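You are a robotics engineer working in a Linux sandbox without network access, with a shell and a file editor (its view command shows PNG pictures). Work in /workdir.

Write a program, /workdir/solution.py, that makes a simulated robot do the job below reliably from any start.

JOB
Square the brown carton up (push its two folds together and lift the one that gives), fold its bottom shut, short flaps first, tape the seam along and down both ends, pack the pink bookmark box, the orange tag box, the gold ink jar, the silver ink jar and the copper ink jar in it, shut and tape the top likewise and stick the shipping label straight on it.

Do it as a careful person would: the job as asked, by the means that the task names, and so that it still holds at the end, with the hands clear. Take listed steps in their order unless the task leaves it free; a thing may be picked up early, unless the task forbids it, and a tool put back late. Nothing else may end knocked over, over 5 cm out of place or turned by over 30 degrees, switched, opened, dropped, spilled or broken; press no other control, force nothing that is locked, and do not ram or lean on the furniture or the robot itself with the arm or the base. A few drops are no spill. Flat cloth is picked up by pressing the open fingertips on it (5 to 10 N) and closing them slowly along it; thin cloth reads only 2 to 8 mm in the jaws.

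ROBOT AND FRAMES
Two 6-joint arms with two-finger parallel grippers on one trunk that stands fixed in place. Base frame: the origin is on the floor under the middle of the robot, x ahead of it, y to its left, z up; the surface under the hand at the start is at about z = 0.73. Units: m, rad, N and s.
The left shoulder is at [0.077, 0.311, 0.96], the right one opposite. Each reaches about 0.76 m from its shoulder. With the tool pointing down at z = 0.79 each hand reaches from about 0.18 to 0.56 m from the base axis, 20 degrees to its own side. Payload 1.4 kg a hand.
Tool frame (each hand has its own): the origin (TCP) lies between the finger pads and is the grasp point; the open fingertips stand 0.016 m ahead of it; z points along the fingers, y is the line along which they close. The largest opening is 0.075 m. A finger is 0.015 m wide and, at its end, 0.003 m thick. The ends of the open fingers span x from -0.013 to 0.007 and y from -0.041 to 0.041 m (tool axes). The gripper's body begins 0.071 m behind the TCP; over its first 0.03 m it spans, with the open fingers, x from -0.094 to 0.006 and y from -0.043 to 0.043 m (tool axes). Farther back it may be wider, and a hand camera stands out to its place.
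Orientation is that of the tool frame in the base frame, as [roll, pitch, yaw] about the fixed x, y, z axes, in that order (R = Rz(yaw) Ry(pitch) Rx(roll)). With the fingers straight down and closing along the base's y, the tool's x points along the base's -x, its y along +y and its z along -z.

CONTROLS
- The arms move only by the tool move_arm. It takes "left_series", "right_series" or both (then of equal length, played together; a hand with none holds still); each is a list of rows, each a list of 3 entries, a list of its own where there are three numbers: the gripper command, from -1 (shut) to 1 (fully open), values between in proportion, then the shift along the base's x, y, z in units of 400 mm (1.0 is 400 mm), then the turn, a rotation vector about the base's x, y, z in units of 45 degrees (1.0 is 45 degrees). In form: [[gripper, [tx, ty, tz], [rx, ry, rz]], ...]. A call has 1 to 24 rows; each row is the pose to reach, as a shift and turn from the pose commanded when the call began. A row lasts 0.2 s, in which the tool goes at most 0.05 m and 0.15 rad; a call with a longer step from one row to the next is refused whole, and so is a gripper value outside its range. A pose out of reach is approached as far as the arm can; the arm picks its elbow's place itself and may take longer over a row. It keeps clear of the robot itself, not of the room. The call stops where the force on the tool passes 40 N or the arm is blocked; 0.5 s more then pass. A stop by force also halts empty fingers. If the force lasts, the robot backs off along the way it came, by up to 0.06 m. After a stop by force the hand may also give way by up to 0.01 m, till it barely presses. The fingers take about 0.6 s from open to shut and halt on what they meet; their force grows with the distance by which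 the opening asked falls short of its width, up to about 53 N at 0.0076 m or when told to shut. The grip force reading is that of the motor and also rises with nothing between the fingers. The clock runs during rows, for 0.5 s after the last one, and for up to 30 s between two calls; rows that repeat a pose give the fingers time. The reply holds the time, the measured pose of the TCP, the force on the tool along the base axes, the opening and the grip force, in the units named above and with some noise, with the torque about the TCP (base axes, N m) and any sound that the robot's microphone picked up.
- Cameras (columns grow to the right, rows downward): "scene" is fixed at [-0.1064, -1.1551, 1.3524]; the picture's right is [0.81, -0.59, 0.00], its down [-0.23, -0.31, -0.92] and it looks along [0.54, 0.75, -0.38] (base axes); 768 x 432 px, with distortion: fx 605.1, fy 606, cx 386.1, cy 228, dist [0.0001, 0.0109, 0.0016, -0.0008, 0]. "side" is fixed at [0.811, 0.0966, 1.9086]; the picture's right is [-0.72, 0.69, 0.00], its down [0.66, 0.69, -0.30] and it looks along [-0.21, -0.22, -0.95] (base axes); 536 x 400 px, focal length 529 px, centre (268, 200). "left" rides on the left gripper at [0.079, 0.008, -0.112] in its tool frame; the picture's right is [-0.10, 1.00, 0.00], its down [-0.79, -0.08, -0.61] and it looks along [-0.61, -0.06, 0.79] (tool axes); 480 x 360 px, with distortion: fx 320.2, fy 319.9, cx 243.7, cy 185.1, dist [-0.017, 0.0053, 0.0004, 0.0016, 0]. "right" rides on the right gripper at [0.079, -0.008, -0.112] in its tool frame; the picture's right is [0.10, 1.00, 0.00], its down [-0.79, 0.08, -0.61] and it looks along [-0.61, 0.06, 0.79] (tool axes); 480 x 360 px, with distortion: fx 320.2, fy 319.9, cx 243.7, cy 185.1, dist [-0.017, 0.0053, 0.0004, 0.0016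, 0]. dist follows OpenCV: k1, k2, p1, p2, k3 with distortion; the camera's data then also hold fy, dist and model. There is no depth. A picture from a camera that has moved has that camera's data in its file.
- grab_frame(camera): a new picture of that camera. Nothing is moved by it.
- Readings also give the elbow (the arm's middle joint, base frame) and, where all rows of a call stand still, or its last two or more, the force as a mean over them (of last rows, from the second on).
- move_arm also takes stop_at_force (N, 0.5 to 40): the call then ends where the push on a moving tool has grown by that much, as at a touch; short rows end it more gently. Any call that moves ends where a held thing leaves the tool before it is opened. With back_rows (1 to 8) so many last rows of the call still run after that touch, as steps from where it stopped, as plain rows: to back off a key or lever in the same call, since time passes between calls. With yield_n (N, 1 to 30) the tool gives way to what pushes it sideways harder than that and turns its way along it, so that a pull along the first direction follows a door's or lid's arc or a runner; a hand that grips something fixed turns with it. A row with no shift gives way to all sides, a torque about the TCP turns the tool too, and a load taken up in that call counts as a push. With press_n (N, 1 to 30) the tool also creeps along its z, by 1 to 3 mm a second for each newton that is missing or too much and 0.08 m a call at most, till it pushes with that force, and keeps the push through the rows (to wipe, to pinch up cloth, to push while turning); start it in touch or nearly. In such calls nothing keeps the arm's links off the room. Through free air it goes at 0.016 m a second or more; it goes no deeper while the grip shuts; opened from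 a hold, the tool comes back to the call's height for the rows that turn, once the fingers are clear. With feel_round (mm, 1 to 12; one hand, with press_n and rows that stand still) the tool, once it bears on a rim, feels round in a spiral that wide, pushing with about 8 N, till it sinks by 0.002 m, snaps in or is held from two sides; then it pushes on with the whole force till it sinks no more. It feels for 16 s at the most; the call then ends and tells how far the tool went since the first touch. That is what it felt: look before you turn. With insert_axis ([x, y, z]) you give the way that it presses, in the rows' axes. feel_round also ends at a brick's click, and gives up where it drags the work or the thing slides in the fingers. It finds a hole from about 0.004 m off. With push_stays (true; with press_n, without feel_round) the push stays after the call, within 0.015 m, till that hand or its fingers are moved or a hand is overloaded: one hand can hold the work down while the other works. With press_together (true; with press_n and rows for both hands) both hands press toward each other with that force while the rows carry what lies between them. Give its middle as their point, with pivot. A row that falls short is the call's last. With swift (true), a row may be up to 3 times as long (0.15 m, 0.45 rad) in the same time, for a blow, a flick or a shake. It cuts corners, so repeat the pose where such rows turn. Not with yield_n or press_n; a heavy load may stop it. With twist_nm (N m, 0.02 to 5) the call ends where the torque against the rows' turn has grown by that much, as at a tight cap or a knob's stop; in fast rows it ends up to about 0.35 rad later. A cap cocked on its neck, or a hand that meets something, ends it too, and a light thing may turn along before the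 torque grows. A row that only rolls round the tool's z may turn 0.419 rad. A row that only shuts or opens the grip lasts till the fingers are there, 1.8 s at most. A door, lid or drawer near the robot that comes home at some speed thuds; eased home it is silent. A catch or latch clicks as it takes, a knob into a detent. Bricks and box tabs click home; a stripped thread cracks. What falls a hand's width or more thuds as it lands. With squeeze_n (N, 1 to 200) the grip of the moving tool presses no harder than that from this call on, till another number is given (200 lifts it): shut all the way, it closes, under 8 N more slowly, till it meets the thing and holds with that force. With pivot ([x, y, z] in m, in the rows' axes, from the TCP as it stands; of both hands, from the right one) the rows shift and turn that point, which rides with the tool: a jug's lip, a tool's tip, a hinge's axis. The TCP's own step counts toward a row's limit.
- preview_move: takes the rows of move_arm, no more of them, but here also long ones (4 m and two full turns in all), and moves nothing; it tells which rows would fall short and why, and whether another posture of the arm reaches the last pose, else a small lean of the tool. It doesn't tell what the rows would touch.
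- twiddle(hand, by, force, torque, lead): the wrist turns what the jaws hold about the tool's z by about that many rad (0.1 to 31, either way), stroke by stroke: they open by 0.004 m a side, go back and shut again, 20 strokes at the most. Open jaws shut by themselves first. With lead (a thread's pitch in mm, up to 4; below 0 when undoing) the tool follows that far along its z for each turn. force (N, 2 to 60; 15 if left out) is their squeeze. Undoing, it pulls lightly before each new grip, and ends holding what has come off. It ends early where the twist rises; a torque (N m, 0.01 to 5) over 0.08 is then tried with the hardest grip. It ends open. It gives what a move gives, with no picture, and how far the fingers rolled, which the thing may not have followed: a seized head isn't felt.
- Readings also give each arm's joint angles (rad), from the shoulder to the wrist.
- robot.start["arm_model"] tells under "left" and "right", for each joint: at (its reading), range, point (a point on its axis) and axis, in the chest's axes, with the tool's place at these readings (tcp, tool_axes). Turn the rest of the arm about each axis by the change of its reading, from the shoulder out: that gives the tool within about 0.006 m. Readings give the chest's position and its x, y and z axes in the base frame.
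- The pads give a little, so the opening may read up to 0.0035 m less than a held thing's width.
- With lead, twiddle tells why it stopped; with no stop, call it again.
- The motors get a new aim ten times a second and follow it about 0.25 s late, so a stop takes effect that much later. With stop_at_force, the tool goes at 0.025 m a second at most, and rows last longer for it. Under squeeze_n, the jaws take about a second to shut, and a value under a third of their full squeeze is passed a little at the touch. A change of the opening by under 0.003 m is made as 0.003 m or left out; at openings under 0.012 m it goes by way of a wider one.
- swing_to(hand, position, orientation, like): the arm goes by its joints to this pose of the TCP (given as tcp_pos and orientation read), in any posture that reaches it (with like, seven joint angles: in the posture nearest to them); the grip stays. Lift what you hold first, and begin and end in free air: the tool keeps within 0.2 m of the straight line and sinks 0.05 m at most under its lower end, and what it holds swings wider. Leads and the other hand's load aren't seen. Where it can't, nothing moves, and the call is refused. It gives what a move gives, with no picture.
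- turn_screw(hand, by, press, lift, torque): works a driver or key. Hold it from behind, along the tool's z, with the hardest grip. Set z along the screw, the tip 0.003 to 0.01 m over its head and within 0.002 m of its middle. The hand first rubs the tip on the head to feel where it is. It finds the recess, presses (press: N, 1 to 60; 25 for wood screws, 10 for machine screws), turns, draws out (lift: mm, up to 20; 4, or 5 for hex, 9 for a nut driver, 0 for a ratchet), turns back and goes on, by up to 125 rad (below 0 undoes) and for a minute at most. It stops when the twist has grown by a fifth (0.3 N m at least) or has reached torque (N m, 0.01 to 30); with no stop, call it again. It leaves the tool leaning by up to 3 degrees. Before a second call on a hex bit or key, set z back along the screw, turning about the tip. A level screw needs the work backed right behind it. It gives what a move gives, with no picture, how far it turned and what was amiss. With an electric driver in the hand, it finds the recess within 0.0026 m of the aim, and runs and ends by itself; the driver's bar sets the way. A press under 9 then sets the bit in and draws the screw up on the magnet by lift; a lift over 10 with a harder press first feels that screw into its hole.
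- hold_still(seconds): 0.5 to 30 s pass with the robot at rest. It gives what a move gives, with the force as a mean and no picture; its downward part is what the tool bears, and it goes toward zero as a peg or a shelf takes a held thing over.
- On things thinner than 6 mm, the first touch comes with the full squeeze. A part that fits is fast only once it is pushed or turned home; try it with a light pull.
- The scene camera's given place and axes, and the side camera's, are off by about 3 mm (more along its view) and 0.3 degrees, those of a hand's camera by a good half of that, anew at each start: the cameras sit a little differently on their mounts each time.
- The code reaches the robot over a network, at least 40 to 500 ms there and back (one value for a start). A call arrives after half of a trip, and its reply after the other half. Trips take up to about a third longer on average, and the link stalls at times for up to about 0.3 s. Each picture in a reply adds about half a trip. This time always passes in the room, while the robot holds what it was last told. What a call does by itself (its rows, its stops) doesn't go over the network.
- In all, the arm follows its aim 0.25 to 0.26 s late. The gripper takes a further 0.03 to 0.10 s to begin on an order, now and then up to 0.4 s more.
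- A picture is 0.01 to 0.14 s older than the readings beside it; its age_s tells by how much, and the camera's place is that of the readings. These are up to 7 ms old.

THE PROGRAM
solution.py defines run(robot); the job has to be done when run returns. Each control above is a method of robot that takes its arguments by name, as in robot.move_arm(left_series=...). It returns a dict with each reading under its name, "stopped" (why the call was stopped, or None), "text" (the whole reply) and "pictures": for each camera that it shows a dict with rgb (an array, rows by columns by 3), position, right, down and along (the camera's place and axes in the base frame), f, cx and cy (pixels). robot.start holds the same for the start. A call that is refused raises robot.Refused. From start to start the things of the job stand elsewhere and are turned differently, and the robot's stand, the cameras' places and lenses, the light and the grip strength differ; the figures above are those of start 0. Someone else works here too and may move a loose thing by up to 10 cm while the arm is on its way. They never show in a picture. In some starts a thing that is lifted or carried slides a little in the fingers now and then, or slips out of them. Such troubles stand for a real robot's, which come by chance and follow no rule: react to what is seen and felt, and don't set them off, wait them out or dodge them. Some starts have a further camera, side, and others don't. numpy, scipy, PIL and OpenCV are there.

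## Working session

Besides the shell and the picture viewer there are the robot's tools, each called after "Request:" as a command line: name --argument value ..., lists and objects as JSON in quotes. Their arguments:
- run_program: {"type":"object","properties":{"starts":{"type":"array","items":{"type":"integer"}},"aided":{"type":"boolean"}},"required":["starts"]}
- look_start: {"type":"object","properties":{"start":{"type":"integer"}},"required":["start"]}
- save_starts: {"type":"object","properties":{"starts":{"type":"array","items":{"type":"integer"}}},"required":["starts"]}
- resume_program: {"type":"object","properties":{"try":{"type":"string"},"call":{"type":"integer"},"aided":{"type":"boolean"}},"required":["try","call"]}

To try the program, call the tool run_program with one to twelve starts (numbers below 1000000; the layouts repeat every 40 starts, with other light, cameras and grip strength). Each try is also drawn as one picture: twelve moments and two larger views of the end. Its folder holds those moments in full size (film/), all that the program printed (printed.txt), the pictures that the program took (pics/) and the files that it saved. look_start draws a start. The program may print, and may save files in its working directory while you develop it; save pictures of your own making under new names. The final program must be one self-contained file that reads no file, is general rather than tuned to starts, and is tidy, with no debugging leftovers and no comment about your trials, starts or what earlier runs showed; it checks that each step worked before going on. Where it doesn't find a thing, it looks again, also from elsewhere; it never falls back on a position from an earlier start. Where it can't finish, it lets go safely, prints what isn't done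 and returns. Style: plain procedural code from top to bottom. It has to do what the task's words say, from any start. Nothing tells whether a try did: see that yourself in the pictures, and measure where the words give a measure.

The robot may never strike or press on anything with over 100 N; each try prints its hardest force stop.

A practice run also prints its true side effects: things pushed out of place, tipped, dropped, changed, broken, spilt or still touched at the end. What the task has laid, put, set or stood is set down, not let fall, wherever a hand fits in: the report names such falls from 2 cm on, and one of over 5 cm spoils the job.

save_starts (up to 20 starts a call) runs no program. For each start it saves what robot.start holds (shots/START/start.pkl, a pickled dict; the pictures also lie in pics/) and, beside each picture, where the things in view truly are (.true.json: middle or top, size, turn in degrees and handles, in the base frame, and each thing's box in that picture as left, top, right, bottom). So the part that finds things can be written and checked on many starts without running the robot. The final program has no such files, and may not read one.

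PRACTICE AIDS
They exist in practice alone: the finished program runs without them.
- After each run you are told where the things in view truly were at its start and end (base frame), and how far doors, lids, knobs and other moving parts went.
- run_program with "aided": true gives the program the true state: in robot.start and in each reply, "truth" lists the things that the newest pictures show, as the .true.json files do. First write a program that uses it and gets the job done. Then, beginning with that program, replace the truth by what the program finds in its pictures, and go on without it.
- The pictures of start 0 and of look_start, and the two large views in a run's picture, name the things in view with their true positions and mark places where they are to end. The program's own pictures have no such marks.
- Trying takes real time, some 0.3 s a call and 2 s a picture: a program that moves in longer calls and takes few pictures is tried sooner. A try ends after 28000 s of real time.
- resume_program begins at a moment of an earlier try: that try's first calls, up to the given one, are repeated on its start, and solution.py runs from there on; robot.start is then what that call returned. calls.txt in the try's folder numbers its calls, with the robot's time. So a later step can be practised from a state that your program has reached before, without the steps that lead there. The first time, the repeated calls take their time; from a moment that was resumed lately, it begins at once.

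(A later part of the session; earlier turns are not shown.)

```bash
cd /workdir && cat src/see.py; grep -h " see #" runs/124_start411/log.txt | cut -c1-200 | sed -n '28,70p'
```

```text
# ---------------------------------------------------------------- pictures

# A colour's direction from the table's hue (red over green, green over blue), its tolerance, and the strengths between which it sets in.
HUES = {'tan': (52, 38, 0.25, 0.65), 'card': (60, 50, 0.1, 0.45), 'pink': (-38, 18, 0.05, 0.18), 'orange': (50, 16, 0.17, 0.35),
        'green': (165, 28, 0.08, 0.2), 'red': (-5, 22, 0.1, 0.3), 'tape': (60, 14, 0.2, 0.4)}
CUBE = np.array([[x, y, z] for x in (-1, 1) for y in (-1, 1) for z in (-1, 1)], float)
DRUM = np.array([heading(a) + z * EZ for a in range(0, 360, 15) for z in (-1, 1)])
PLINTH = np.array([[x, y, z] for x in (-0.08, 0.16) for y in np.linspace(-0.45, 0.45, 19) for z in (0.7, 0.862)])


def ramp(v, low, high):
    return np.clip((v - low) / (high - low), 0, 1)


def nudged(at, by):
    return at[0] + by[:3], from_rotvec(by[3:6]) @ at[1]


def picture(name, shot=None):
    """A camera's view: where it stood, its lens, brightness and hues without the lens's distortion, and what the robot hides."""
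    shot = shot or grab(name)
    K = np.array([[shot['f'], 0, shot['cx'] - 0.5], [0, shot.get('fy', shot['f']), shot['cy'] - 0.5], [0, 0, 1]])
    rgba = cv2.undistort(np.dstack([shot['rgb'], np.ones(shot['rgb'].shape[:2])]).astype(np.float32), K, np.array(shot.get('dist', np.zeros(5)), float))
    sharp, soft = [cv2.GaussianBlur(rgba[..., :3], (0, 0), blur) + 10 for blur in (0.6, 1.0)]
    view = dict(name=name, K=K, look=np.dstack([sharp.mean(2), 3 * (soft[..., 0] - soft[..., 1]), 2 * (soft[..., 1] - soft[..., 2])]),
                hues=np.log(soft[..., :2] / soft[..., 1:]), glare=ramp(soft[..., 0], 240, 258), free=(rgba[..., 3] > 0.99).astype(np.uint8), arms=np.zeros((0, 4)), likeness={})
    view['pose'] = vec(*shot['position']), Rotation.from_matrix(np.array([shot[k] for k in ('right', 'down', 'along')]).T).as_matrix()
    if name in HANDS:
        p, R = read_pose(name)
        view.update(q=read_joints(name), mount=(R.T @ (view['pose'][0] - p), R.T @ view['pose'][1]))
        view['pose'] = within(pose(name), view['mount'])
        fingers = hand_shape(name, width(name))[:64, :3]
        for side in (0, 1):
            ends = np.vstack([fingers[side::2], fingers[side::2] * vec(1, 0, 1) + (side - 0.5) * width(name) * EY])
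            cv2.fillConvexPoly(view['free'], cv2.convexHull(pixels(dict(view, pose=view['mount']), ends)[0].astype(np.int32)), 0)
        view['free'][int(K[1, 2] + 0.32 * K[1, 1]):] = 0
    else:
        view['pose'] = nudged(view['pose'], S['nudge'].get(name, np.zeros(6)))
        uv, depth = pixels(view, PLINTH)
        cv2.fillConvexPoly(view['free'], cv2.convexHull(uv[depth > 0.1].astype(np.int32)), 0)
    view['free'] = cv2.erode(view['free'], np.ones((11, 11), np.uint8), borderValue=0)
    for hand in HANDS:
        middles, radii, _ = arm_balls(hand, read_joints(hand), hand_shape(hand, width(hand)))
        upper = np.vstack([np.linspace(middles[-1], shoulder(hand), 5)[1:], shoulder(hand) - 0.06 * EZ])
        balls = np.vstack([np.c_[middles, np.maximum(radii, 0.012) + 0.004], np.c_[upper, np.full(5, 0.05)]])
        view['arms'] = np.vstack([view['arms'], balls[-15 - len(S['held'][hand]):-15] if hand == name else balls])
    return view


def pixels(view, points):
    """Where points lie in a picture, and their depth."""
    h = (points - view['pose'][0]) @ (view['pose'][1] @ view['K'].T)
    return h[..., :2] / np.maximum(h[..., 2:], 0.001), h[..., 2]


def sample(image, uv):
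    return cv2.remap(image, uv.reshape(-1, uv.shape[-2], 2).astype(np.float32), None, cv2.INTER_LINEAR).reshape(uv.shape[:-1] + image.shape[2:])


def colour_cast(view):
    """The table's hue in a view's camera, and how much warmer the carton is."""
    return np.median(S['cast'].get(view['name'], [(-0.04, 0.07, 0.22)]), 0)


def likeness(view, colour):
    """How much each pixel has a colour, from 0 to 1; of warm and white only differences count. Card is browner in the shade."""
    if colour not in view['likeness']:
        *cast, tan = colour_cast(view)
        (a, b), light = np.moveaxis(view['hues'] - cast, 2, 0), view['look'][..., 0]
        if colour == 'warm':
            like = np.minimum(a + b, 0.5) / 0.12
        elif colour == 'white':
            like = np.log(light) / 0.4 - np.maximum(np.hypot(a, b) - 0.15, 0) / 0.1
        elif colour == 'grey':
            like = ramp(0.5 * a + b, 0.08, -0.08) * ramp(np.abs(a - 0.4 * b), 0.16, 0.09)
        else:
            direction, tolerance, weak, strong = HUES[colour]
            full = np.interp(light, (50, 130), (0.47, tan)) if colour == 'tan' else tan
            strength = (a + b) / full if colour in ('tan', 'card') else np.hypot(a, b)
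            like = ramp(strength, weak, strong) * ramp(np.abs(wrap(np.degrees(np.arctan2(b, a)) - direction)), 1.8 * tolerance, tolerance) * ramp(light, 18, 30)
        view['likeness'][colour] = like.astype(np.float32)
    return view['likeness'][colour]


def crossings(origin, points, boxes):
    """For rays from an origin through points, the share of the way at which each enters each box, or infinity."""
    middle, axes, half = [np.array(part) for part in zip(*boxes)]
    start, way = np.einsum('bi,bij->bj', origin - middle, axes), np.einsum('ni,bij->nbj', points - origin, axes) + 1e-12
    near, far = ((-np.sign(way) * half - start) / way).max(-1), ((np.sign(way) * half - start) / way).min(-1)
    return np.where((near < far) & (near > 0), near, np.inf)


def in_sight(view, points, boxes):
    origin, (uv, depth) = view['pose'][0], pixels(view, points)
    rays, balls = points - origin, view['arms'][:, :3] - origin
    length = np.linalg.norm(rays, axis=1)
    along = np.clip(rays @ balls.T / length[:, None], 0, length[:, None])
    hidden = ((balls ** 2).sum(1) - 2 * along * (rays @ balls.T) / length[:, None] + along ** 2 < view['arms'][:, 3] ** 2).any(1)
    if len(boxes):
        hidden |= crossings(origin, points, boxes).min(1) < 1
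    return (depth > 0.03) & (sample(view['free'], uv[None])[0] > 0) & ~hidden


def balance(view, parts):
    """Notes the hue that the table has round the flat carton in this camera, and how much warmer the carton is."""
    line = contour(view, parts, [], 0.005)
    if len(line['points']) > 30:
        table, card = [np.median(sample(view['hues'], pixels(view, line['points'][None] + side * line['out'])[0])[0], 0) for side in (0.025, -0.015)]
        S['cast'].setdefault(view['name'], []).append(np.r_[table, np.clip((card - table).sum(), 0.12, 0.3)])


# ---------------------------------------------------------------- fitting shapes to pictures

def vertices(parts):
    """A part is a box, its colour, and CUBE or DRUM for its form."""
    return [middle + (form * half) @ axes.T for (middle, axes, half), _, form in parts]


def contour(view, parts, others, spacing):
    """Points on the outlines of parts, each between two vertices, with the direction out of the outline.
    Where others is a list of boxes, only the points that the view shows."""
    origin, rows, first, every = view['pose'][0], [np.zeros((0, 4))], 0, vertices(parts)
    for i, ends in enumerate(every):
        uv, depth = pixels(view, ends)
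        if depth.min() > 0.02:
            a = cv2.convexHull(uv.astype(np.float32), returnPoints=False)[:, 0]
            b = np.roll(a, -1)
            lengths = np.linalg.norm(ends[b] - ends[a], axis=1)
            gone = np.arange(spacing / 2, lengths.sum(), spacing)
            j = np.searchsorted(lengths.cumsum(), gone)
            rows.append(np.c_[first + a[j], first + b[j], 1 - (lengths.cumsum()[j] - gone) / lengths[j], np.full(len(j), i)])
        first += len(ends)
    rows, every = np.vstack(rows), np.vstack(every)
    (a, b, part), share = rows[:, [0, 1, 3]].T.astype(int), rows[:, 2:3]
    points = every[a] + (every[b] - every[a]) * share
    out = np.cross(every[b] - every[a], points - origin)
    out /= np.linalg.norm(out, axis=1, keepdims=True) + 1e-12
    line = dict(a=a, b=b, share=share, points=points, out=out, colour=np.array([p[1] for p in parts])[part])
    if not len(points):
        return dict(line, backed=np.zeros(0, bool))
    hits = crossings(origin, points + 0.003 * out, [p[0] for p in parts])
    hits[np.arange(len(part)), part] = np.inf
    hits[(np.array([p[1] for p in parts]) != line['colour'][:, None]) & (hits > 0.98)] = np.inf
    behind = (hits.min(1) - 1) * np.linalg.norm(points - origin, axis=1)
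    keep = (behind > 0.012) & (others is None or in_sight(view, points, others))
    return {key: value[keep] for key, value in dict(line, backed=np.isfinite(behind)).items()}


def colours(view, line, uv):
    """How much pixels have the colour of the outline's point that they belong to; the points run along the first axis."""
    found = np.zeros(uv.shape[:-1], np.float32)
    for colour in set(line['colour']):
        found[line['colour'] == colour] = sample(likeness(view, colour), uv[line['colour'] == colour])
    return found


def edges(view, line, reach):
    """The likeliest edge within a reach of each point of an outline: how far out it lies, how sure it is, and a pixel's size there."""
    pixel = pixels(view, line['points'])[1] / view['K'][0, 0]
    count = int(max(reach / np.median(pixel), 1.5) * 2)
    offsets = np.arange(-count - 6, count + 7) / 2
    uv = pixels(view, line['points'][:, None] + (pixel[:, None] * offsets)[..., None] * line['out'][:, None])[0]
    look, own, free = sample(view['look'], uv), np.clip(colours(view, line, uv), 0, 1), sample(view['free'], uv)
    drop, lit = look[:, 4:-8] - look[:, 8:-4], np.isin(line['colour'], ('card', 'white'))[:, None]
    change = np.where(lit, np.maximum(drop @ vec(1, 0.4, 0.6), 0), np.linalg.norm(drop, axis=-1))
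    maybe = np.maximum(own, sample(view['glare'], uv))
    inner, outer = np.maximum(maybe[:, :-12], maybe[:, 2:-10]), np.minimum(own[:, 12:], own[:, 10:-2])
    inner = np.maximum(inner, 0.8 * ramp(look[:, :-12, 0] / (look[:, 12:, 0] + 1), 1.1, 1.3) * np.isin(line['colour'], ('card', 'tan'))[:, None])
    sure = change / (change + 0.1 * np.maximum(look[:, :-12, 0], look[:, 12:, 0]) + 3) * (0.15 + 0.85 * inner) * (1 - np.where(line['backed'][:, None], 0.4, 0.75 * outer * ~lit)) * free[:, 6:-6]
    sure[:, 1:-1] *= (change[:, 1:-1] >= change[:, 2:]) & (change[:, 1:-1] >= change[:, :-2])
    j = 1 + (sure * np.exp(-0.5 * (offsets[6:-6] * 2 / count) ** 2))[:, 1:-1].argmax(1)
    i = np.arange(len(j))
    before, peak, after = change[i, j - 1], change[i, j], change[i, j + 1]
    fine = np.clip((after - before) / (4 * peak - 2 * before - 2 * after + 1e-9), -0.5, 0.5)
    return (offsets[j + 6] + fine / 2) * pixel, sure[i, j], pixel


def cover(view, parts, move, margin):
    """How well an outline parts its colour from the rest, for each of many ways in which move shifts its points."""
    line = contour(view, parts, None, 1.5 * margin)
    line = {key: value[~line['backed']] for key, value in line.items()}
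    if not len(line['points']):
        return 0
    inner, outer = [pixels(view, move(line['points'] + side * margin * line['out']).swapaxes(0, 1))[0] for side in (-1, 1)]
    return ((np.clip(colours(view, line, inner) - colours(view, line, outer), -0.5, 1) - 0.2) * sample(view['free'], inner) * sample(view['free'], outer)).sum(0)


def search(make, views, others, middle, extent, step, yaws, count=1):
    """Of the free places within an extent of a middle and these turns, those few at which make(x, y, yaw) covers its colours best."""
    shifts = np.array([[x, y, 0] for x in np.arange(-extent[0], extent[0], step) for y in np.arange(-extent[1], extent[1], step)])
    scores, peaks = np.zeros((len(yaws), len(shifts))), []
    for view in views:
        for i, yaw in enumerate(yaws):
            scores[i] += cover(view, make(vec(*middle[:2], yaw)), lambda points: points + shifts[:, None], step)
    scores[:, gaps(make(vec(*middle[:2], 0))[0][0][0] + shifts, others) < 0.01] = -np.inf
    for _ in range(count):
        i, j = np.unravel_index(scores.argmax(), scores.shape)
        peaks.append(vec(*(middle[:2] + shifts[j, :2]), yaws[i]))
        scores[np.ix_(np.abs(wrap(np.asarray(yaws) - yaws[i])) < 25, np.linalg.norm(shifts - shifts[j], axis=1) < 3 * step)] = -np.inf
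    return peaks


def refine(make, x, spread, views, others, slops, reaches, spacing=0.007, blur=0.001):
    """Fits the numbers x of the shape make(x) to the edges in views, each of which may be off by its slop in place and turn.
    Edges may seem to lie out by blur pixels. Gives x, the share of the outline that was found,
    and for all numbers (x, then six a view, then its blur) their changes and what is known of them."""
    n, prior = len(x), np.concatenate([spread] + [np.repeat(slop, 3) for slop in slops] + [np.full(len(views), blur)])
    change = np.zeros(len(prior))
    for reach in reaches:
        parts = make(x + change[:n])
        slopes = np.stack([np.vstack(vertices(make(x + change[:n] + 0.01 * d))) - np.vstack(vertices(parts)) for d in np.diag(spread)] or [np.vstack(vertices(parts))], -1)[..., :n] / 0.01
        rows, found = [np.zeros((0, len(prior) + 3))], []
        for i, view in enumerate(views):
            view = dict(view, pose=nudged(view['pose'], change[n + 6 * i:n + 6 * i + 6]))
            line = contour(view, parts, others, spacing)
            if len(line['points']) > 3:
                miss, sure, pixel = edges(view, line, reach)
                J = np.zeros((len(miss), len(prior)))
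                J[:, :n] = np.einsum('ni,nij->nj', line['out'], slopes[line['a']] + (slopes[line['b']] - slopes[line['a']]) * line['share'][..., None])
                J[:, n + 6 * i:n + 6 * i + 6] = -np.c_[line['out'], np.cross(line['points'] - view['pose'][0], line['out'])] * np.repeat(slops[i], 3)
                J[:, i - len(views)], miss = blur * pixel, miss - change[i - len(views)] * pixel
                rows.append(np.c_[J, miss, sure ** 2, np.hypot(pixel, 0.0007)])
                found += list(((sure > 0.25) & (np.abs(miss) < 2 * pixel + 0.001))[~line['backed']])
        rows, step = np.vstack(rows), np.zeros(len(prior))
        J, (miss, sure, size) = rows[:, :-3], rows[:, -3:].T
        for tolerance in (1, 0.5, 0.3, 0.25):
            weight = sure / size ** 2 / (1 + ((miss - J @ step) / np.maximum(tolerance * reach, size)) ** 2) ** 2
            information = J.T * weight @ J + np.eye(len(prior))
            step = np.linalg.solve(information, J.T @ (weight * miss) - change / prior)
        change += step * prior
    return x + change[:n], np.sum(found) / (len(found) + 8), change, information / np.outer(prior, prior)


def lids(view):
    """The places where a view shows a circle like a jar's lid, each with the share of it that shows and with the metal that it seems to be."""
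    if 'lids' not in view:
        grid = np.stack(np.broadcast_arrays(*np.ix_(np.arange(0.16, 0.84, 0.0015), np.arange(-0.8, 0.45, 0.0015)), TABLE + 0.0425), -1)
        uv, view['lids'] = pixels(view, grid)[0], []
        look, hues = sample(view['look'], uv), cv2.blur(sample(view['hues'], uv), (13, 13)) - colour_cast(view)[:2]
        # Squared as complex numbers, the slopes of an edge are the same whichever of its sides is the brighter.
        slope = np.square(np.gradient(look, axis=0) + 1j * np.gradient(look, axis=1)).sum(-1)
        slope *= cv2.erode(sample(view['free'], uv), np.ones((3, 3))) / (np.abs(slope) + (0.02 * look[..., 0] + 0.7) ** 2)
        at = 0.0015 * (np.arange(-15, 16)[:, None] + 1j * np.arange(-15, 16))
        ring = np.exp(-((np.abs(at) - 0.0187) / 0.0015) ** 2)
        ring = ring / ring.sum() * np.exp(2j * np.angle(at))
        share = cv2.filter2D(slope.real, -1, ring.real) + cv2.filter2D(slope.imag, -1, ring.imag)
        for i, j in np.argwhere((share > 0.4) & (share == cv2.dilate(share, np.ones((21, 21))))):
            a, b = hues[i, j]
            view['lids'].append((grid[i, j], share[i, j], 'silver' if a + b < 0.12 else 'gold' if b > 1.9 * a and np.hypot(a, b) > 0.42 else 'copper'))
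    return view['lids']


def ranged(view, at):
    """The place of a lid that is seen from close by and at a slant, where its size tells its distance better than its height does."""
    sight = at - view['pose'][0]
    if np.linalg.norm(sight) > 0.22:
        return at
    rays, radii = np.array([heading(a) for a in range(0, 360, 6)]), np.arange(0.0155, 0.0222, 0.0001)
    slope = np.linalg.norm(np.gradient(sample(view['look'], pixels(view, at + radii[:, None, None] * rays)[0]), axis=0), axis=-1)
    rim, weight = radii[cv2.GaussianBlur(slope, (1, 9), 0).argmax(0)], 1 - 0.8 * (rays @ heading(bearing(sight))) ** 2
    x, y, radius = least_squares(lambda x: weight * (rays[:, :2] @ x[:2] + x[2] - rim), vec(0, 0, 0.0183), loss='cauchy', f_scale=0.0003).x
    return at + vec(x, y, 0) + sight * np.clip(0.0183 / radius - 1, -0.1, 0.1) * (1 - unit(sight)[2] ** 2)
  see #484 0 ['sc'] found 0.65 [ 426. -231.  783.] yaw 131 open 88 [90. 90. 90. 90. -0.  1.  2.  1.] ERR [ 0. -7. -0.] rot [ 0. -0.  0.] open 0 flaps [90. 90. 90. 90.  1.  2.  1. -0.]
  see #497 0 ['sc', 'le'] found 0.79 [ 426. -229.  783.] yaw 131 open 88 [90. 90. 90. 90.  2.  1.  2.  0.] ERR [ 0. -5. -0.] rot [ 0. -0.  0.] open 0 flaps [90. 90. 90. 90.  1.  2.  1. -0.]
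  see #512 0 ['sc'] found 0.65 [ 426. -231.  783.] yaw 131 open 88 [90. 90. 90. 90.  2.  1.  2.  1.] ERR [-0. -7. -0.] rot [ 0. -0.  0.] open 0 flaps [90. 90. 90. 90.  1.  2.  1. -0.]
  see #524 0 ['sc', 'le'] found 0.77 [ 428. -230.  783.] yaw 132 open 88 [90. 90. 90. 90.  2.  1.  1. -1.] ERR [ 0. -5. -0.] rot [ 0. -0.  0.] open 0 flaps [90. 90. 90. 90.  1.  1.  1. -2.]
  see #549 0 ['sc', 'le'] found 0.78 [ 429. -229.  783.] yaw 132 open 88 [90. 90. 90. 90.  2.  1.  1. -1.] ERR [ 1. -4. -0.] rot [ 0. -0.  0.] open 0 flaps [90. 90. 90. 90.  1.  1.  1. -2.]
  see #564 0 ['sc', 'le'] found 0.77 [ 428. -230.  783.] yaw 131 open 88 [90. 90. 90. 90.  2.  1.  1. -1.] ERR [ 0. -5. -0.] rot [ 0. -0.  0.] open 0 flaps [90. 90. 90. 90.  1.  1.  1. -2.]
  see #577 0 ['sc'] found 0.66 [ 428. -231.  783.] yaw 132 open 88 [90. 90. 90. 90.  2.  1.  2. -1.] ERR [ 0. -6. -0.] rot [ 0. -0.  0.] open 0 flaps [90. 90. 90. 90.  1.  1.  1. -2.]
  see #591 0 ['sc', 'le'] found 0.78 [ 428. -230.  783.] yaw 131 open 88 [90. 90. 90. 90.  2.  1.  1. -1.] ERR [ 0. -5. -0.] rot [ 0. -0.  0.] open 0 flaps [90. 90. 90. 90.  1.  1.  1. -2.]
  see #622 0 ['sc'] found 0.69 [ 428. -231.  783.] yaw 132 open 88 [90. 90. 90. 90.  2.  1.  2. -1.] ERR [-0. -6. -0.] rot [ 0. -0.  0.] open 0 flaps [90. 90. 90. 90.  1.  1.  1. -2.]
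  see #635 0 ['sc', 'le'] found 0.79 [ 428. -230.  783.] yaw 131 open 88 [90. 90. 90. 90.  2.  1.  1. -1.] ERR [ 0. -5. -0.] rot [ 0. -0.  0.] open 0 flaps [90. 90. 90. 90.  1.  1.  1. -2.]
  see #647 0 ['sc'] found 0.68 [ 428. -231.  783.] yaw 132 open 88 [90. 90. 90. 90.  2.  1.  2. -1.] ERR [ 0. -7. -0.] rot [ 0. -0.  0.] open 0 flaps [90. 90. 90. 90.  1.  1.  1. -2.]
  see #661 0 ['sc', 'le'] found 0.80 [ 428. -230.  783.] yaw 131 open 88 [90. 90. 90. 90.  2.  1.  1. -1.] ERR [ 0. -5. -0.] rot [ 0. -0.  0.] open 0 flaps [90. 90. 90. 90.  1.  1.  1. -2.]
  see #680 0 ['sc'] found 0.26 [ 431. -231.  783.] yaw 130 open 90 [90. 90. 90. 90.  2. 61.  1.  0.] ERR [ 1. -9.  0.] rot [ 0. -0.  0.] open 2 flaps [90. 90. 90. 90.  1. 64.  1. -2.]
  see #681 1 ['sc', 'si'] found 0.63 [ 430. -228.  783.] yaw 131 open 90 [90. 90. 90. 90.  1. 61.  2.  2.] ERR [-0. -5.  0.] rot [ 0. -0.  1.] open 2 flaps [90. 90. 90. 90.  1. 64.  1. -2.]
  see #695 0 ['sc', 'le'] found 0.64 [ 431. -229.  783.] yaw 128 open 90 [90. 90. 90. 90.  2. 88.  2.  2.] ERR [ 0. -7.  0.] rot [ 0. -0.  0.] open 2 flaps [90. 90. 90. 90.  1. 92.  1. -1.]
  see #719 0 ['sc'] found 0.20 [ 431. -227.  783.] yaw 126 open 90 [90. 90. 90. 90.  3. 88.  2. 98.] ERR [ 1. -9.  0.] rot [-0.  0. -0.] open 2 flaps [90. 90. 90. 90.  1. 92.  1. 95.]
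  see #720 1 ['sc', 'si'] found 0.54 [ 429. -224.  783.] yaw 128 open 90 [90. 90. 90. 90.  2. 88.  2. 98.] ERR [-1. -6.  0.] rot [-0.  0.  1.] open 2 flaps [90. 90. 90. 90.  1. 92.  1. 95.]
  see #733 0 ['sc', 'le', 'ri'] found 0.59 [ 432. -228.  783.] yaw 128 open 90 [90. 90. 90. 90. -1. 96.  5. 58.] ERR [ 1. -7.  0.] rot [ 0. -0.  0.] open 2 flaps [90. 90. 90. 90.  1. 92.  1. 56.]
  see #734 1 ['sc', 'le', 'ri', 'si'] found 0.84 [ 431. -226.  783.] yaw 128 open 88 [90. 90. 90. 90.  2. 96.  2. 55.] ERR [ 0. -5.  0.] rot [ 0. -0.  0.] open 1 flaps [90. 90. 90. 90.  1. 92.  1. 56.
  see #738 0 ['sc', 'le'] found 0.76 [ 430. -226.  783.] yaw 128 open 88 [90. 90. 90. 90.  2. 96.  3. 55.] ERR [-0. -5.  0.] rot [ 0. -0. -0.] open 1 flaps [90. 90. 90. 90.  1. 92.  1. 56.]
  see #760 0 ['sc'] found 0.22 [ 434. -227.  783.] yaw 126 open 90 [90. 90. 90. 90.  3. 96.  3. 98.] ERR [ 0. -8.  0.] rot [-0.  0. -0.] open 2 flaps [90. 90. 90. 90.  1. 92.  1. 96.]
  see #761 1 ['sc', 'si'] found 0.56 [ 433. -224.  783.] yaw 127 open 90 [90. 90. 90. 90.  3. 96.  3. 98.] ERR [-1. -5.  0.] rot [-0.  0.  1.] open 2 flaps [90. 90. 90. 90.  1. 92.  1. 96.]
  see #774 0 ['sc', 'le', 'ri'] found 0.56 [ 435. -229.  783.] yaw 127 open 90 [90. 90. 90. 90. -1. 96.  5. 76.] ERR [ 1. -7.  0.] rot [ 0. -0. -0.] open 2 flaps [90. 90. 90. 90.  1. 92.  1. 56.]
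  see #775 1 ['sc', 'le', 'ri', 'si'] found 0.82 [ 434. -226.  783.] yaw 127 open 88 [90. 90. 90. 90.  2. 96.  2. 56.] ERR [ 0. -5.  0.] rot [ 0. -0.  1.] open 1 flaps [90. 90. 90. 90.  1. 92.  1. 56.
  see #779 0 ['sc', 'le'] found 0.74 [ 434. -226.  783.] yaw 127 open 88 [90. 90. 90. 90.  2. 96.  1. 56.] ERR [-0. -5.  0.] rot [ 0. -0.  0.] open 1 flaps [90. 90. 90. 90.  1. 92.  1. 56.]
  see #799 0 ['sc'] found 0.26 [ 437. -228.  783.] yaw 125 open 90 [90. 90. 90. 90.  3. 96.  2. 98.] ERR [ 0. -9.  0.] rot [-0.  0.  0.] open 2 flaps [90. 90. 90. 90.  1. 92.  1. 95.]
  see #800 1 ['sc', 'si'] found 0.56 [ 435. -225.  783.] yaw 126 open 90 [90. 90. 90. 90.  2. 96.  2. 98.] ERR [-1. -6.  0.] rot [-0.  0.  1.] open 2 flaps [90. 90. 90. 90.  1. 92.  1. 95.]
  see #813 0 ['sc', 'le', 'ri'] found 0.60 [ 437. -227.  783.] yaw 126 open 89 [90. 90. 90. 90. -0. 96.  4. 58.] ERR [ 1. -7.  0.] rot [ 0. -0.  0.] open 2 flaps [90. 90. 90. 90.  1. 92.  1. 57.]
  see #814 1 ['sc', 'le', 'ri', 'si'] found 0.82 [ 437. -226.  783.] yaw 126 open 89 [90. 90. 90. 90.  2. 96.  2. 56.] ERR [-0. -5.  0.] rot [ 0. -0.  0.] open 1 flaps [90. 90. 90. 90.  1. 92.  1. 57.
  see #818 0 ['sc', 'le'] found 0.75 [ 436. -226.  783.] yaw 126 open 88 [90. 90. 90. 90.  2. 96.  2. 56.] ERR [-0. -5.  0.] rot [ 0. -0.  0.] open 1 flaps [90. 90. 90. 90.  1. 92.  1. 57.]
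  see #840 0 ['sc'] found 0.27 [ 441. -228.  783.] yaw 124 open 90 [90. 90. 90. 90.  3. 96.  2. 98.] ERR [ 0. -8.  0.] rot [-0.  0.  0.] open 2 flaps [90. 90. 90. 90.  1. 92.  1. 93.]
  see #841 1 ['sc', 'si'] found 0.55 [ 439. -225.  783.] yaw 125 open 90 [90. 90. 90. 90.  3. 96.  2. 98.] ERR [-1. -6.  0.] rot [-0.  0.  1.] open 2 flaps [90. 90. 90. 90.  1. 92.  1. 93.]
  see #854 0 ['sc', 'le', 'ri'] found 0.58 [ 442. -228.  783.] yaw 125 open 89 [90. 90. 90. 90. -1. 96.  5. 59.] ERR [ 1. -6.  0.] rot [ 0. -0. -0.] open 2 flaps [90. 90. 90. 90.  1. 92.  1. 57.]
  see #855 1 ['sc', 'le', 'ri', 'si'] found 0.82 [ 441. -227.  783.] yaw 126 open 88 [90. 90. 90. 90.  2. 96.  2. 56.] ERR [-0. -5.  0.] rot [ 0. -0.  0.] open 1 flaps [90. 90. 90. 90.  1. 92.  1. 57.
  see #859 0 ['sc', 'le'] found 0.75 [ 440. -227.  783.] yaw 125 open 88 [90. 90. 90. 90.  2. 96.  2. 56.] ERR [-1. -5.  0.] rot [ 0. -0. -0.] open 1 flaps [90. 90. 90. 90.  1. 92.  1. 57.]
  see #880 0 ['sc'] found 0.29 [ 445. -229.  783.] yaw 124 open 90 [90. 90. 90. 90.  3. 96.  2. 98.] ERR [ 0. -8.  0.] rot [0. 0. 0.] open 2 flaps [90. 90. 90. 90.  1. 92.  1. 94.]
  see #881 1 ['sc', 'si'] found 0.58 [ 444. -227.  783.] yaw 125 open 90 [90. 90. 90. 90.  3. 96.  1. 98.] ERR [-0. -6.  0.] rot [-0.  0.  1.] open 2 flaps [90. 90. 90. 90.  1. 92.  1. 94.]
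  see #905 0 ['sc', 'ri'] found 0.73 [ 445. -230.  783.] yaw 124 open 90 [90. 90. 90. 90. 86. 90. -0. 90.] ERR [ 1. -9.  0.] rot [-0. -0. -0.] open 2 flaps [90. 90. 90. 90. 86. 92.  1. 89.]
  see #912 0 ['sc'] found 0.70 [ 444. -225.  783.] yaw 124 open 90 [90. 90. 90. 90. 90. 90. -2. 90.] ERR [-0. -4.  0.] rot [-0. -0. -1.] open 2 flaps [90. 90. 90. 90. 90. 92.  1. 90.]
  see #934 0 ['sc'] found 0.73 [ 443. -225.  783.] yaw 124 open 90 [90. 90. 90. 90. 90. 90. 46. 90.] ERR [-0. -4.  0.] rot [-0.  0. -0.] open 2 flaps [90. 90. 90. 90. 90. 92. 45. 90.]
  see #946 0 ['sc', 'ri'] found 0.85 [ 444. -223.  783.] yaw 124 open 89 [ 90.  90.  90.  90.  88.  90.  92. 112.] ERR [ 0. -2.  0.] rot [-0. -0. -0.] open 1 flaps [90. 90. 90. 90. 90. 92. 88. 90.]
  see #1014 0 ['sc', 'le'] found 0.82 [ 443. -225.  783.] yaw 124 open 89 [90. 90. 90. 90. 90. 90. 90. 90.] ERR [-1. -4.  1.] rot [-0. -0. -0.] open 1 flaps [90. 90. 90. 90. 90. 92. 90. 90.]
  see #1046 0 ['sc', 'ri'] found 0.84 [ 444. -226.  783.] yaw 124 open 88 [90. 90. 90. 90. 90. 90. 90. 90.] ERR [-0. -5.  1.] rot [ 0. -0. -0.] open 1 flaps [90. 90. 90. 90. 90. 92. 90. 90.]
```

```bash
cd /workdir && grep -n "see_carton\|view_carton" src/*.py | grep -v "def "; cat src/pack.py; for r in 119 123 124; do grep -h " see #" runs/${r}_start*/log.txt | awk '{print $3}' | sort | uniq -c; done
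```

```text
src/flaps.py:62:    view_carton([k])
src/flaps.py:216:            see_carton()
src/flaps.py:223:        must(see_carton() < 0.035, 'the carton was dragged along')
src/flaps.py:229:        see_carton()
src/flaps.py:235:        see_carton()
src/flaps.py:239:        see_carton()
src/flaps.py:243:    see_carton([first, second, far])
src/gun.py:205:        view_carton(folded)
src/gun.py:211:    view_carton()
src/label.py:77:    view_carton(hand='right')
src/label.py:133:    view_carton(hand='right')
src/pack.py:149:    view_carton()
src/pack.py:176:    if see_carton() > 0.012:
src/pack.py:177:        view_carton()
src/square.py:74:    must(see_carton() < 0.015, 'the carton was moved')
src/square.py:149:        view_carton()
src/square.py:166:    must(see_carton() < 0.008, 'the carton was moved')
src/square.py:190:    must(see_carton() < 0.06 and S['carton']['opened'] > 55, 'the fold did not lift')
src/square.py:220:    view_carton()
src/square.py:229:        view_carton()
src/things.py:272:    see_carton(loose, 'right', above)
src/turn.py:33:    must(see_carton() < 0.012, 'the carton was moved')
src/turn.py:99:        view_carton()


# ---------------------------------------------------------------- packing

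SIZES = {'pink': vec(0.16, 0.056, 0.024), 'orange': vec(0.11, 0.055, 0.032),
         'gold': vec(0.039, 0.039, 0.04), 'silver': vec(0.039, 0.039, 0.04), 'copper': vec(0.039, 0.039, 0.04)}
JARS = ('gold', 'silver', 'copper')
# Where each thing goes: along the seam, across it and above the floor. The near end stays free for its flap to be creased.
BERTHS = {'pink': vec(0.02, 0.039, 0), 'orange': vec(0.042, -0.026, 0),
          'gold': vec(0.076, 0.033, 0.024), 'silver': vec(0.025, 0.033, 0.024), 'copper': vec(0.062, -0.026, 0.032)}
FLOOR = TABLE + 2 * CARD


def item_holds(name, leans, rolls=(0,), offsets=(0,)):
    """Tool poses on a thing, in its own frame; the hand leans toward its camera, which is on the thing's -x side."""
    depth = SIZES[name][2] / 2 - (0.016 if name == 'pink' else 0.019)
    holds = [tip_at(vec(offset, 0, depth + 0.02 * abs(np.sin(np.radians(roll)))), rot(EX, roll) @ rot(EY, -lean) @ frame(-EZ, -EX))
             for lean in leans for roll in rolls for offset in offsets]
    return np.array([h[0] for h in holds]), np.array([h[1] for h in holds])


def spins(name):
    """The turns about the upright that leave a thing as it is."""
    return np.array([rot(EZ, a) for a in range(0, 360, 15 if name in JARS else 180)])


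def lift_costs(hand, name, place, axes, holds):
    """For each hold and each spin, the tool's pose on a thing that stands at a place, and what speaks against it."""
    A = axes @ spins(name)
    p, R = place + np.einsum('sij,hj->hsi', A, holds[0]), A[None] @ holds[1][:, None]
    flat, opening = (p.reshape(-1, 3), R.reshape(-1, 3, 3)), min(SIZES[name][1] + 0.022, 0.075)
    off = 0.06 * EZ + 0.008 * unit((place - shoulder(hand)) * vec(1, 1, 0))
    cost = sum(pose_costs(hand, flat[0] + by, flat[1], obstacles(name)[1:], None, opening) for by in (0.003 * EZ, off))
    cost = cost + 300 * np.maximum(TABLE + 0.035 - (flat[0] + flat[1] @ vec(0.079, 0, -0.115))[:, 2], 0)
    return p, R, cost.reshape(p.shape[:2])


def shaft(c):
    """The open carton's walls and flaps as thick blocks, with the axes along and across its seam."""
    along = seam(c, 1)[1]
    A, high = np.stack([along, cross(EZ, along), EZ], 1), (TALL + FLAP) / 2
    middle = c['middle'] * vec(1, 1, 0) + (TABLE + high) * EZ
    return A, [box(middle + side * (half + 0.1) * A[:, i], A, np.r_[np.roll([0.1, 0.3], i), high]) for i, half in enumerate((LONG / 2, WIDE / 2)) for side in (-1, 1)]


def berth_ways(name, holds):
    """For each hold, the easiest way out of the carton from the thing's berth: its cost and the tool's poses."""
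    c = S['carton']
    A, walls = shaft(c)
    size, best = SIZES[name], [(np.inf, None)] * len(holds[0])
    foot = c['middle'] * vec(1, 1, 0) + FLOOR * EZ + A @ BERTHS[name]
    shape, packed = hand_shape('right', size[1] + 0.004)[16:], [S['things'][n][0] for n in SIZES if n != name and n in S['things']]
    rises = np.linspace(0, FLOOR + TALL + FLAP + 0.008 - foot[2], 12)
    for roll, yaw in [(roll * np.sign(BERTHS[name][1]), yaw) for roll in (5, 10, 15, 20, 25) for yaw in ((-8, 0, 8) if name in JARS else (0,))]:
        B = A @ rot(EX, roll) @ rot(EZ, yaw)
        middle = foot + (np.abs(B[2]) @ size / 2) * EZ - np.sin(np.radians(roll)) * size[2] / 2 * A[:, 1]
        for slant, lean in ((0, 0), (0.3, 0), (0, 12)):
            turn = np.array([rot(cross(foot - shoulder('right'), EZ), np.interp(rise, [0.075, 0.18], [0, lean])) @ B for rise in rises])
            R = turn[:, None] @ holds[1]
            p = middle + holds[0] @ turn.swapaxes(1, 2) + rises[:, None, None] * (EZ * (1 - slant) + slant * R[0, :, :, 2] / R[0, :, 2:, 2])
            q = joints('right', p, R)
            middles, radii, _ = arm_balls('right', q, shape)
            clear = (np.minimum(gaps(middles, walls + obstacles('carton', *SIZES)), gaps(middles, packed + walls[:1]) + 0.012) - radii).min((0, 2))
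            cost = (np.maximum(0.016 - clear, 0) / 0.004) ** 2 + (np.maximum(0.2 - slack(q).min(0), 0) / 0.1) ** 2 + (roll / 25) ** 2 + lean / 50
            cost[slack(q).min(0) < 0.04] = np.inf
            best = [min(old, (cost[i], list(zip(p[:, i], R[:, i]))), key=lambda b: b[0]) for i, old in enumerate(best)]
    return best


def packing_holds(name):
    return item_holds(name, range(-6, 49, 3)) if name in JARS else item_holds(name, range(0, 41, 4), offsets=(-0.015, 0, 0.015))


def surface(place, axes, size):
    """The height of what a thing would stand on there, or None if it is not all on the table or all in the tray."""
    feet = place + np.array([[x, y, 0] for x in (-0.5, 0, 0.5) for y in (-0.5, 0.5)]) * size @ axes.T
    middle, tray, half = S['things']['tray'][0]
    inside = (half[:2] - np.abs((feet - middle) @ tray)[:, :2]).min(1)
    if inside.min() > 0.016:
        return TABLE + 0.004
    if inside.max() < -0.01 and feet[:, 0].min() > S['edge'] + 0.008:
        return TABLE


def relay_plan(hand, name, goodness):
    """Where a hand had best put a thing for the right one to pack it: cost, the tool's poses at both places, and the thing's new place and turn."""
    place, axes, half = S['things'][name][0]
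    if name in JARS:
        holds = item_holds(name, range(0, 55, 9))
    else:
        holds = item_holds(name, range(-30, 51, 10), (-14, -7, 0, 7, 14) if name == 'orange' else (-6, 0, 6), (0,) if name == 'orange' else (-0.025, 0, 0.025))
    p, R, take = lift_costs(hand, name, place, axes, holds)
    take += (4 * (holds[1][:, 2, 1] / 0.24) ** 2 + 30 * np.abs((holds[0] + holds[1] @ TIP)[:, 0]))[:, None]
    if take.min() > 40:
        return np.inf, hand, None, None, None
    others, spots = [b for n, boxes in S['things'].items() if n not in (name, 'tray') for b in boxes], []
    for x in np.arange(0.27, 0.56, 0.02):
        for y in np.arange(-0.12, 0.16, 0.02):
            for yaw in (0,) if name in JARS else range(-30, 91, 15):
                A = rot(EZ, yaw)
                z = surface(vec(x, y, 0), A, 2 * half)
                if z and gaps(vec(x, y, z + half[2]) + np.linspace(-1, 1, 5)[:, None] * (half[0] - half[1]) * A[:, 0], others).min() > half[1] + 0.018:
                    reach = [np.linalg.norm((vec(x, y, 0) - shoulder(h))[:2]) for h in HANDS]
                    spots.append((max((reach[0] - 0.03) * (hand == 'left'), reach[1], 0.4) + 0.0003 * abs(yaw - 20), vec(x, y, z + half[2]), A))
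    best, spots = (np.inf, hand, None, None, None), sorted(spots, key=lambda s: s[0])
    for _, spot, A in spots[:60:5 if name in JARS else 2]:
        p2, R2, put = lift_costs(hand, name, spot, A, holds)
        i = (take.min(1) + put.min(1)).argmin()
        cost = take[i].min() + put[i].min() + (lift_costs('right', name, spot, A, packing_holds(name))[2].min(1) + goodness).min()
        if cost < best[0]:
            best = cost, hand, (p[i, take[i].argmin()], R[i, take[i].argmin()]), (p2[i, put[i].argmin()], R2[i, put[i].argmin()]), vec(*spot[:2], bearing(A[:, 0]))
    return best


def pick(hand, name, at):
    """Takes a thing up with the tool at this pose."""
    open_to(hand, min(SIZES[name][1] + 0.022, 0.075))
    travel(hand, shifted(at, 0.05 * EZ))
    settle(hand, tries=2)
    off = recheck(name, hand)
    must(off, 'the %s was moved' % TITLES[name])
    at, (place, axes, half) = within(off, at), S['things'][name][0]
    go(hand, shifted(at, 0.028 * EZ), step=0.015)
    settle(hand, tol=0.004, tries=1)
    go(hand, at, step=0.006)
    settle(hand, tol=0.003, tries=2)
    must(pose(hand)[0][2] < at[0][2] + 0.011, 'the fingers do not get round the %s' % TITLES[name])
    must(abs(grip(hand, 0, rows=5, squeeze_n=25) - SIZES[name][1] + 0.001) < 0.005, 'the fingers missed the %s' % TITLES[name])
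    del S['things'][name]
    line = place + np.linspace(-1, 1, 5)[:, None] * (half[0] - half[1]) * axes[:, 0]
    S['held'][hand] = np.c_[(line - at[0]) @ at[1], np.full(5, half[2])]
    S['load'][hand], S['taken'][hand] = vec(0, 0, 0.016, 0.8), (name, at)
    must(withdraw(hand, 0.06 * EZ, 0.015), 'the %s slipped from the fingers' % TITLES[name])


def release(hand, name, at, opening):
    S['load'][hand] = np.zeros(4)
    go(hand, shifted(at, -0.002 * EZ), step=0.004)
    must(np.linalg.norm(pose(hand)[0] - at[0]) < 0.02, 'the %s does not go down' % TITLES[name])
    must(width(hand) > SIZES[name][1] - 0.01, 'the %s slipped from the fingers' % TITLES[name])
    grip(hand, SIZES[name][1] + opening)
    let_off(hand)


def pack(name):
    """Puts a thing into the carton with the right hand; where that cannot take it well, it is brought nearer first."""
    if name not in S['things']:
        seek(name, [picture(camera) for camera in S['fixed']])
    view_carton()
    holds = packing_holds(name)
    ways = berth_ways(name, holds)
    goodness = np.array([w[0] for w in ways])
    p, R, cost = lift_costs('right', name, *S['things'][name][0][:2], holds)
    if (cost.min(1) + goodness).min() > goodness.min() + 1.5:
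        total, hand, take, put, spot = min((relay_plan(hand, name, goodness) for hand in HANDS), key=lambda relay: relay[0])
        log('relay', hand[0] + name, 'cost %.1f' % (total - goodness.min()), spot)
        if total < (cost.min(1) + goodness).min() + 2:
            park('right')
            pick(hand, name, take)
            travel(hand, shifted(put, 0.05 * EZ))
            go(hand, shifted(put, 0.012 * EZ), step=0.015)
            settle(hand, tries=1)
            release(hand, name, put, 0.02)
            withdraw(hand, 0.052 * EZ, 0.02)
            note(name, spot)
            park('left')
            p, R, cost = lift_costs('right', name, *S['things'][name][0][:2], holds)
    i, j = np.unravel_index((cost + goodness[:, None]).argmin(), cost.shape)
    way = ways[i][1]
    log('pack', name, 'cost %.1f %.1f' % (cost[i, j], goodness[i]))
    if cost[i, j] + goodness[i] > 60:
        del S['things'][name]
        raise Trouble('the %s is out of reach' % TITLES[name])
    pick('right', name, (p[i, j], R[i, j]))
    travel('right', way[-1])
    if see_carton() > 0.012:
        view_carton()
        way = berth_ways(name, (holds[0][i:i + 1], holds[1][i:i + 1]))[0][1]
        must(way, 'the carton was moved')
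        travel('right', way[-1])
    settle('right', tries=2)
    for stretch in way[-2:8:-1], way[8:5:-1], way[5:2:-1], way[2:0:-1]:
        must(go('right', *stretch, step=0.013) and lag('right') < 0.02, 'the %s does not go into the carton' % TITLES[name])
        settle('right', tries=int(stretch[0] is way[8]))
    release('right', name, way[0], 0.009)
    go('right', *way[1:], step=0.012)
    S['packed'].append(name)
    A = shaft(S['carton'])[0]
    note(name, vec(*(S['carton']['middle'] + A @ BERTHS[name])[:2], bearing(A[:, 0])), FLOOR - TABLE + BERTHS[name][2])
    t = truth().get(NAMES[name])
    log('packed', name, t and ((1000 * (t['centre'] - S['carton']['middle']) @ A).round(0), t['centre'][2], t['tilt'], wrap(t['yaw'] - bearing(A[:, 0]), 180)))
    475 0
      3 1
    591 0
     11 1
    605 0
     21 1
```

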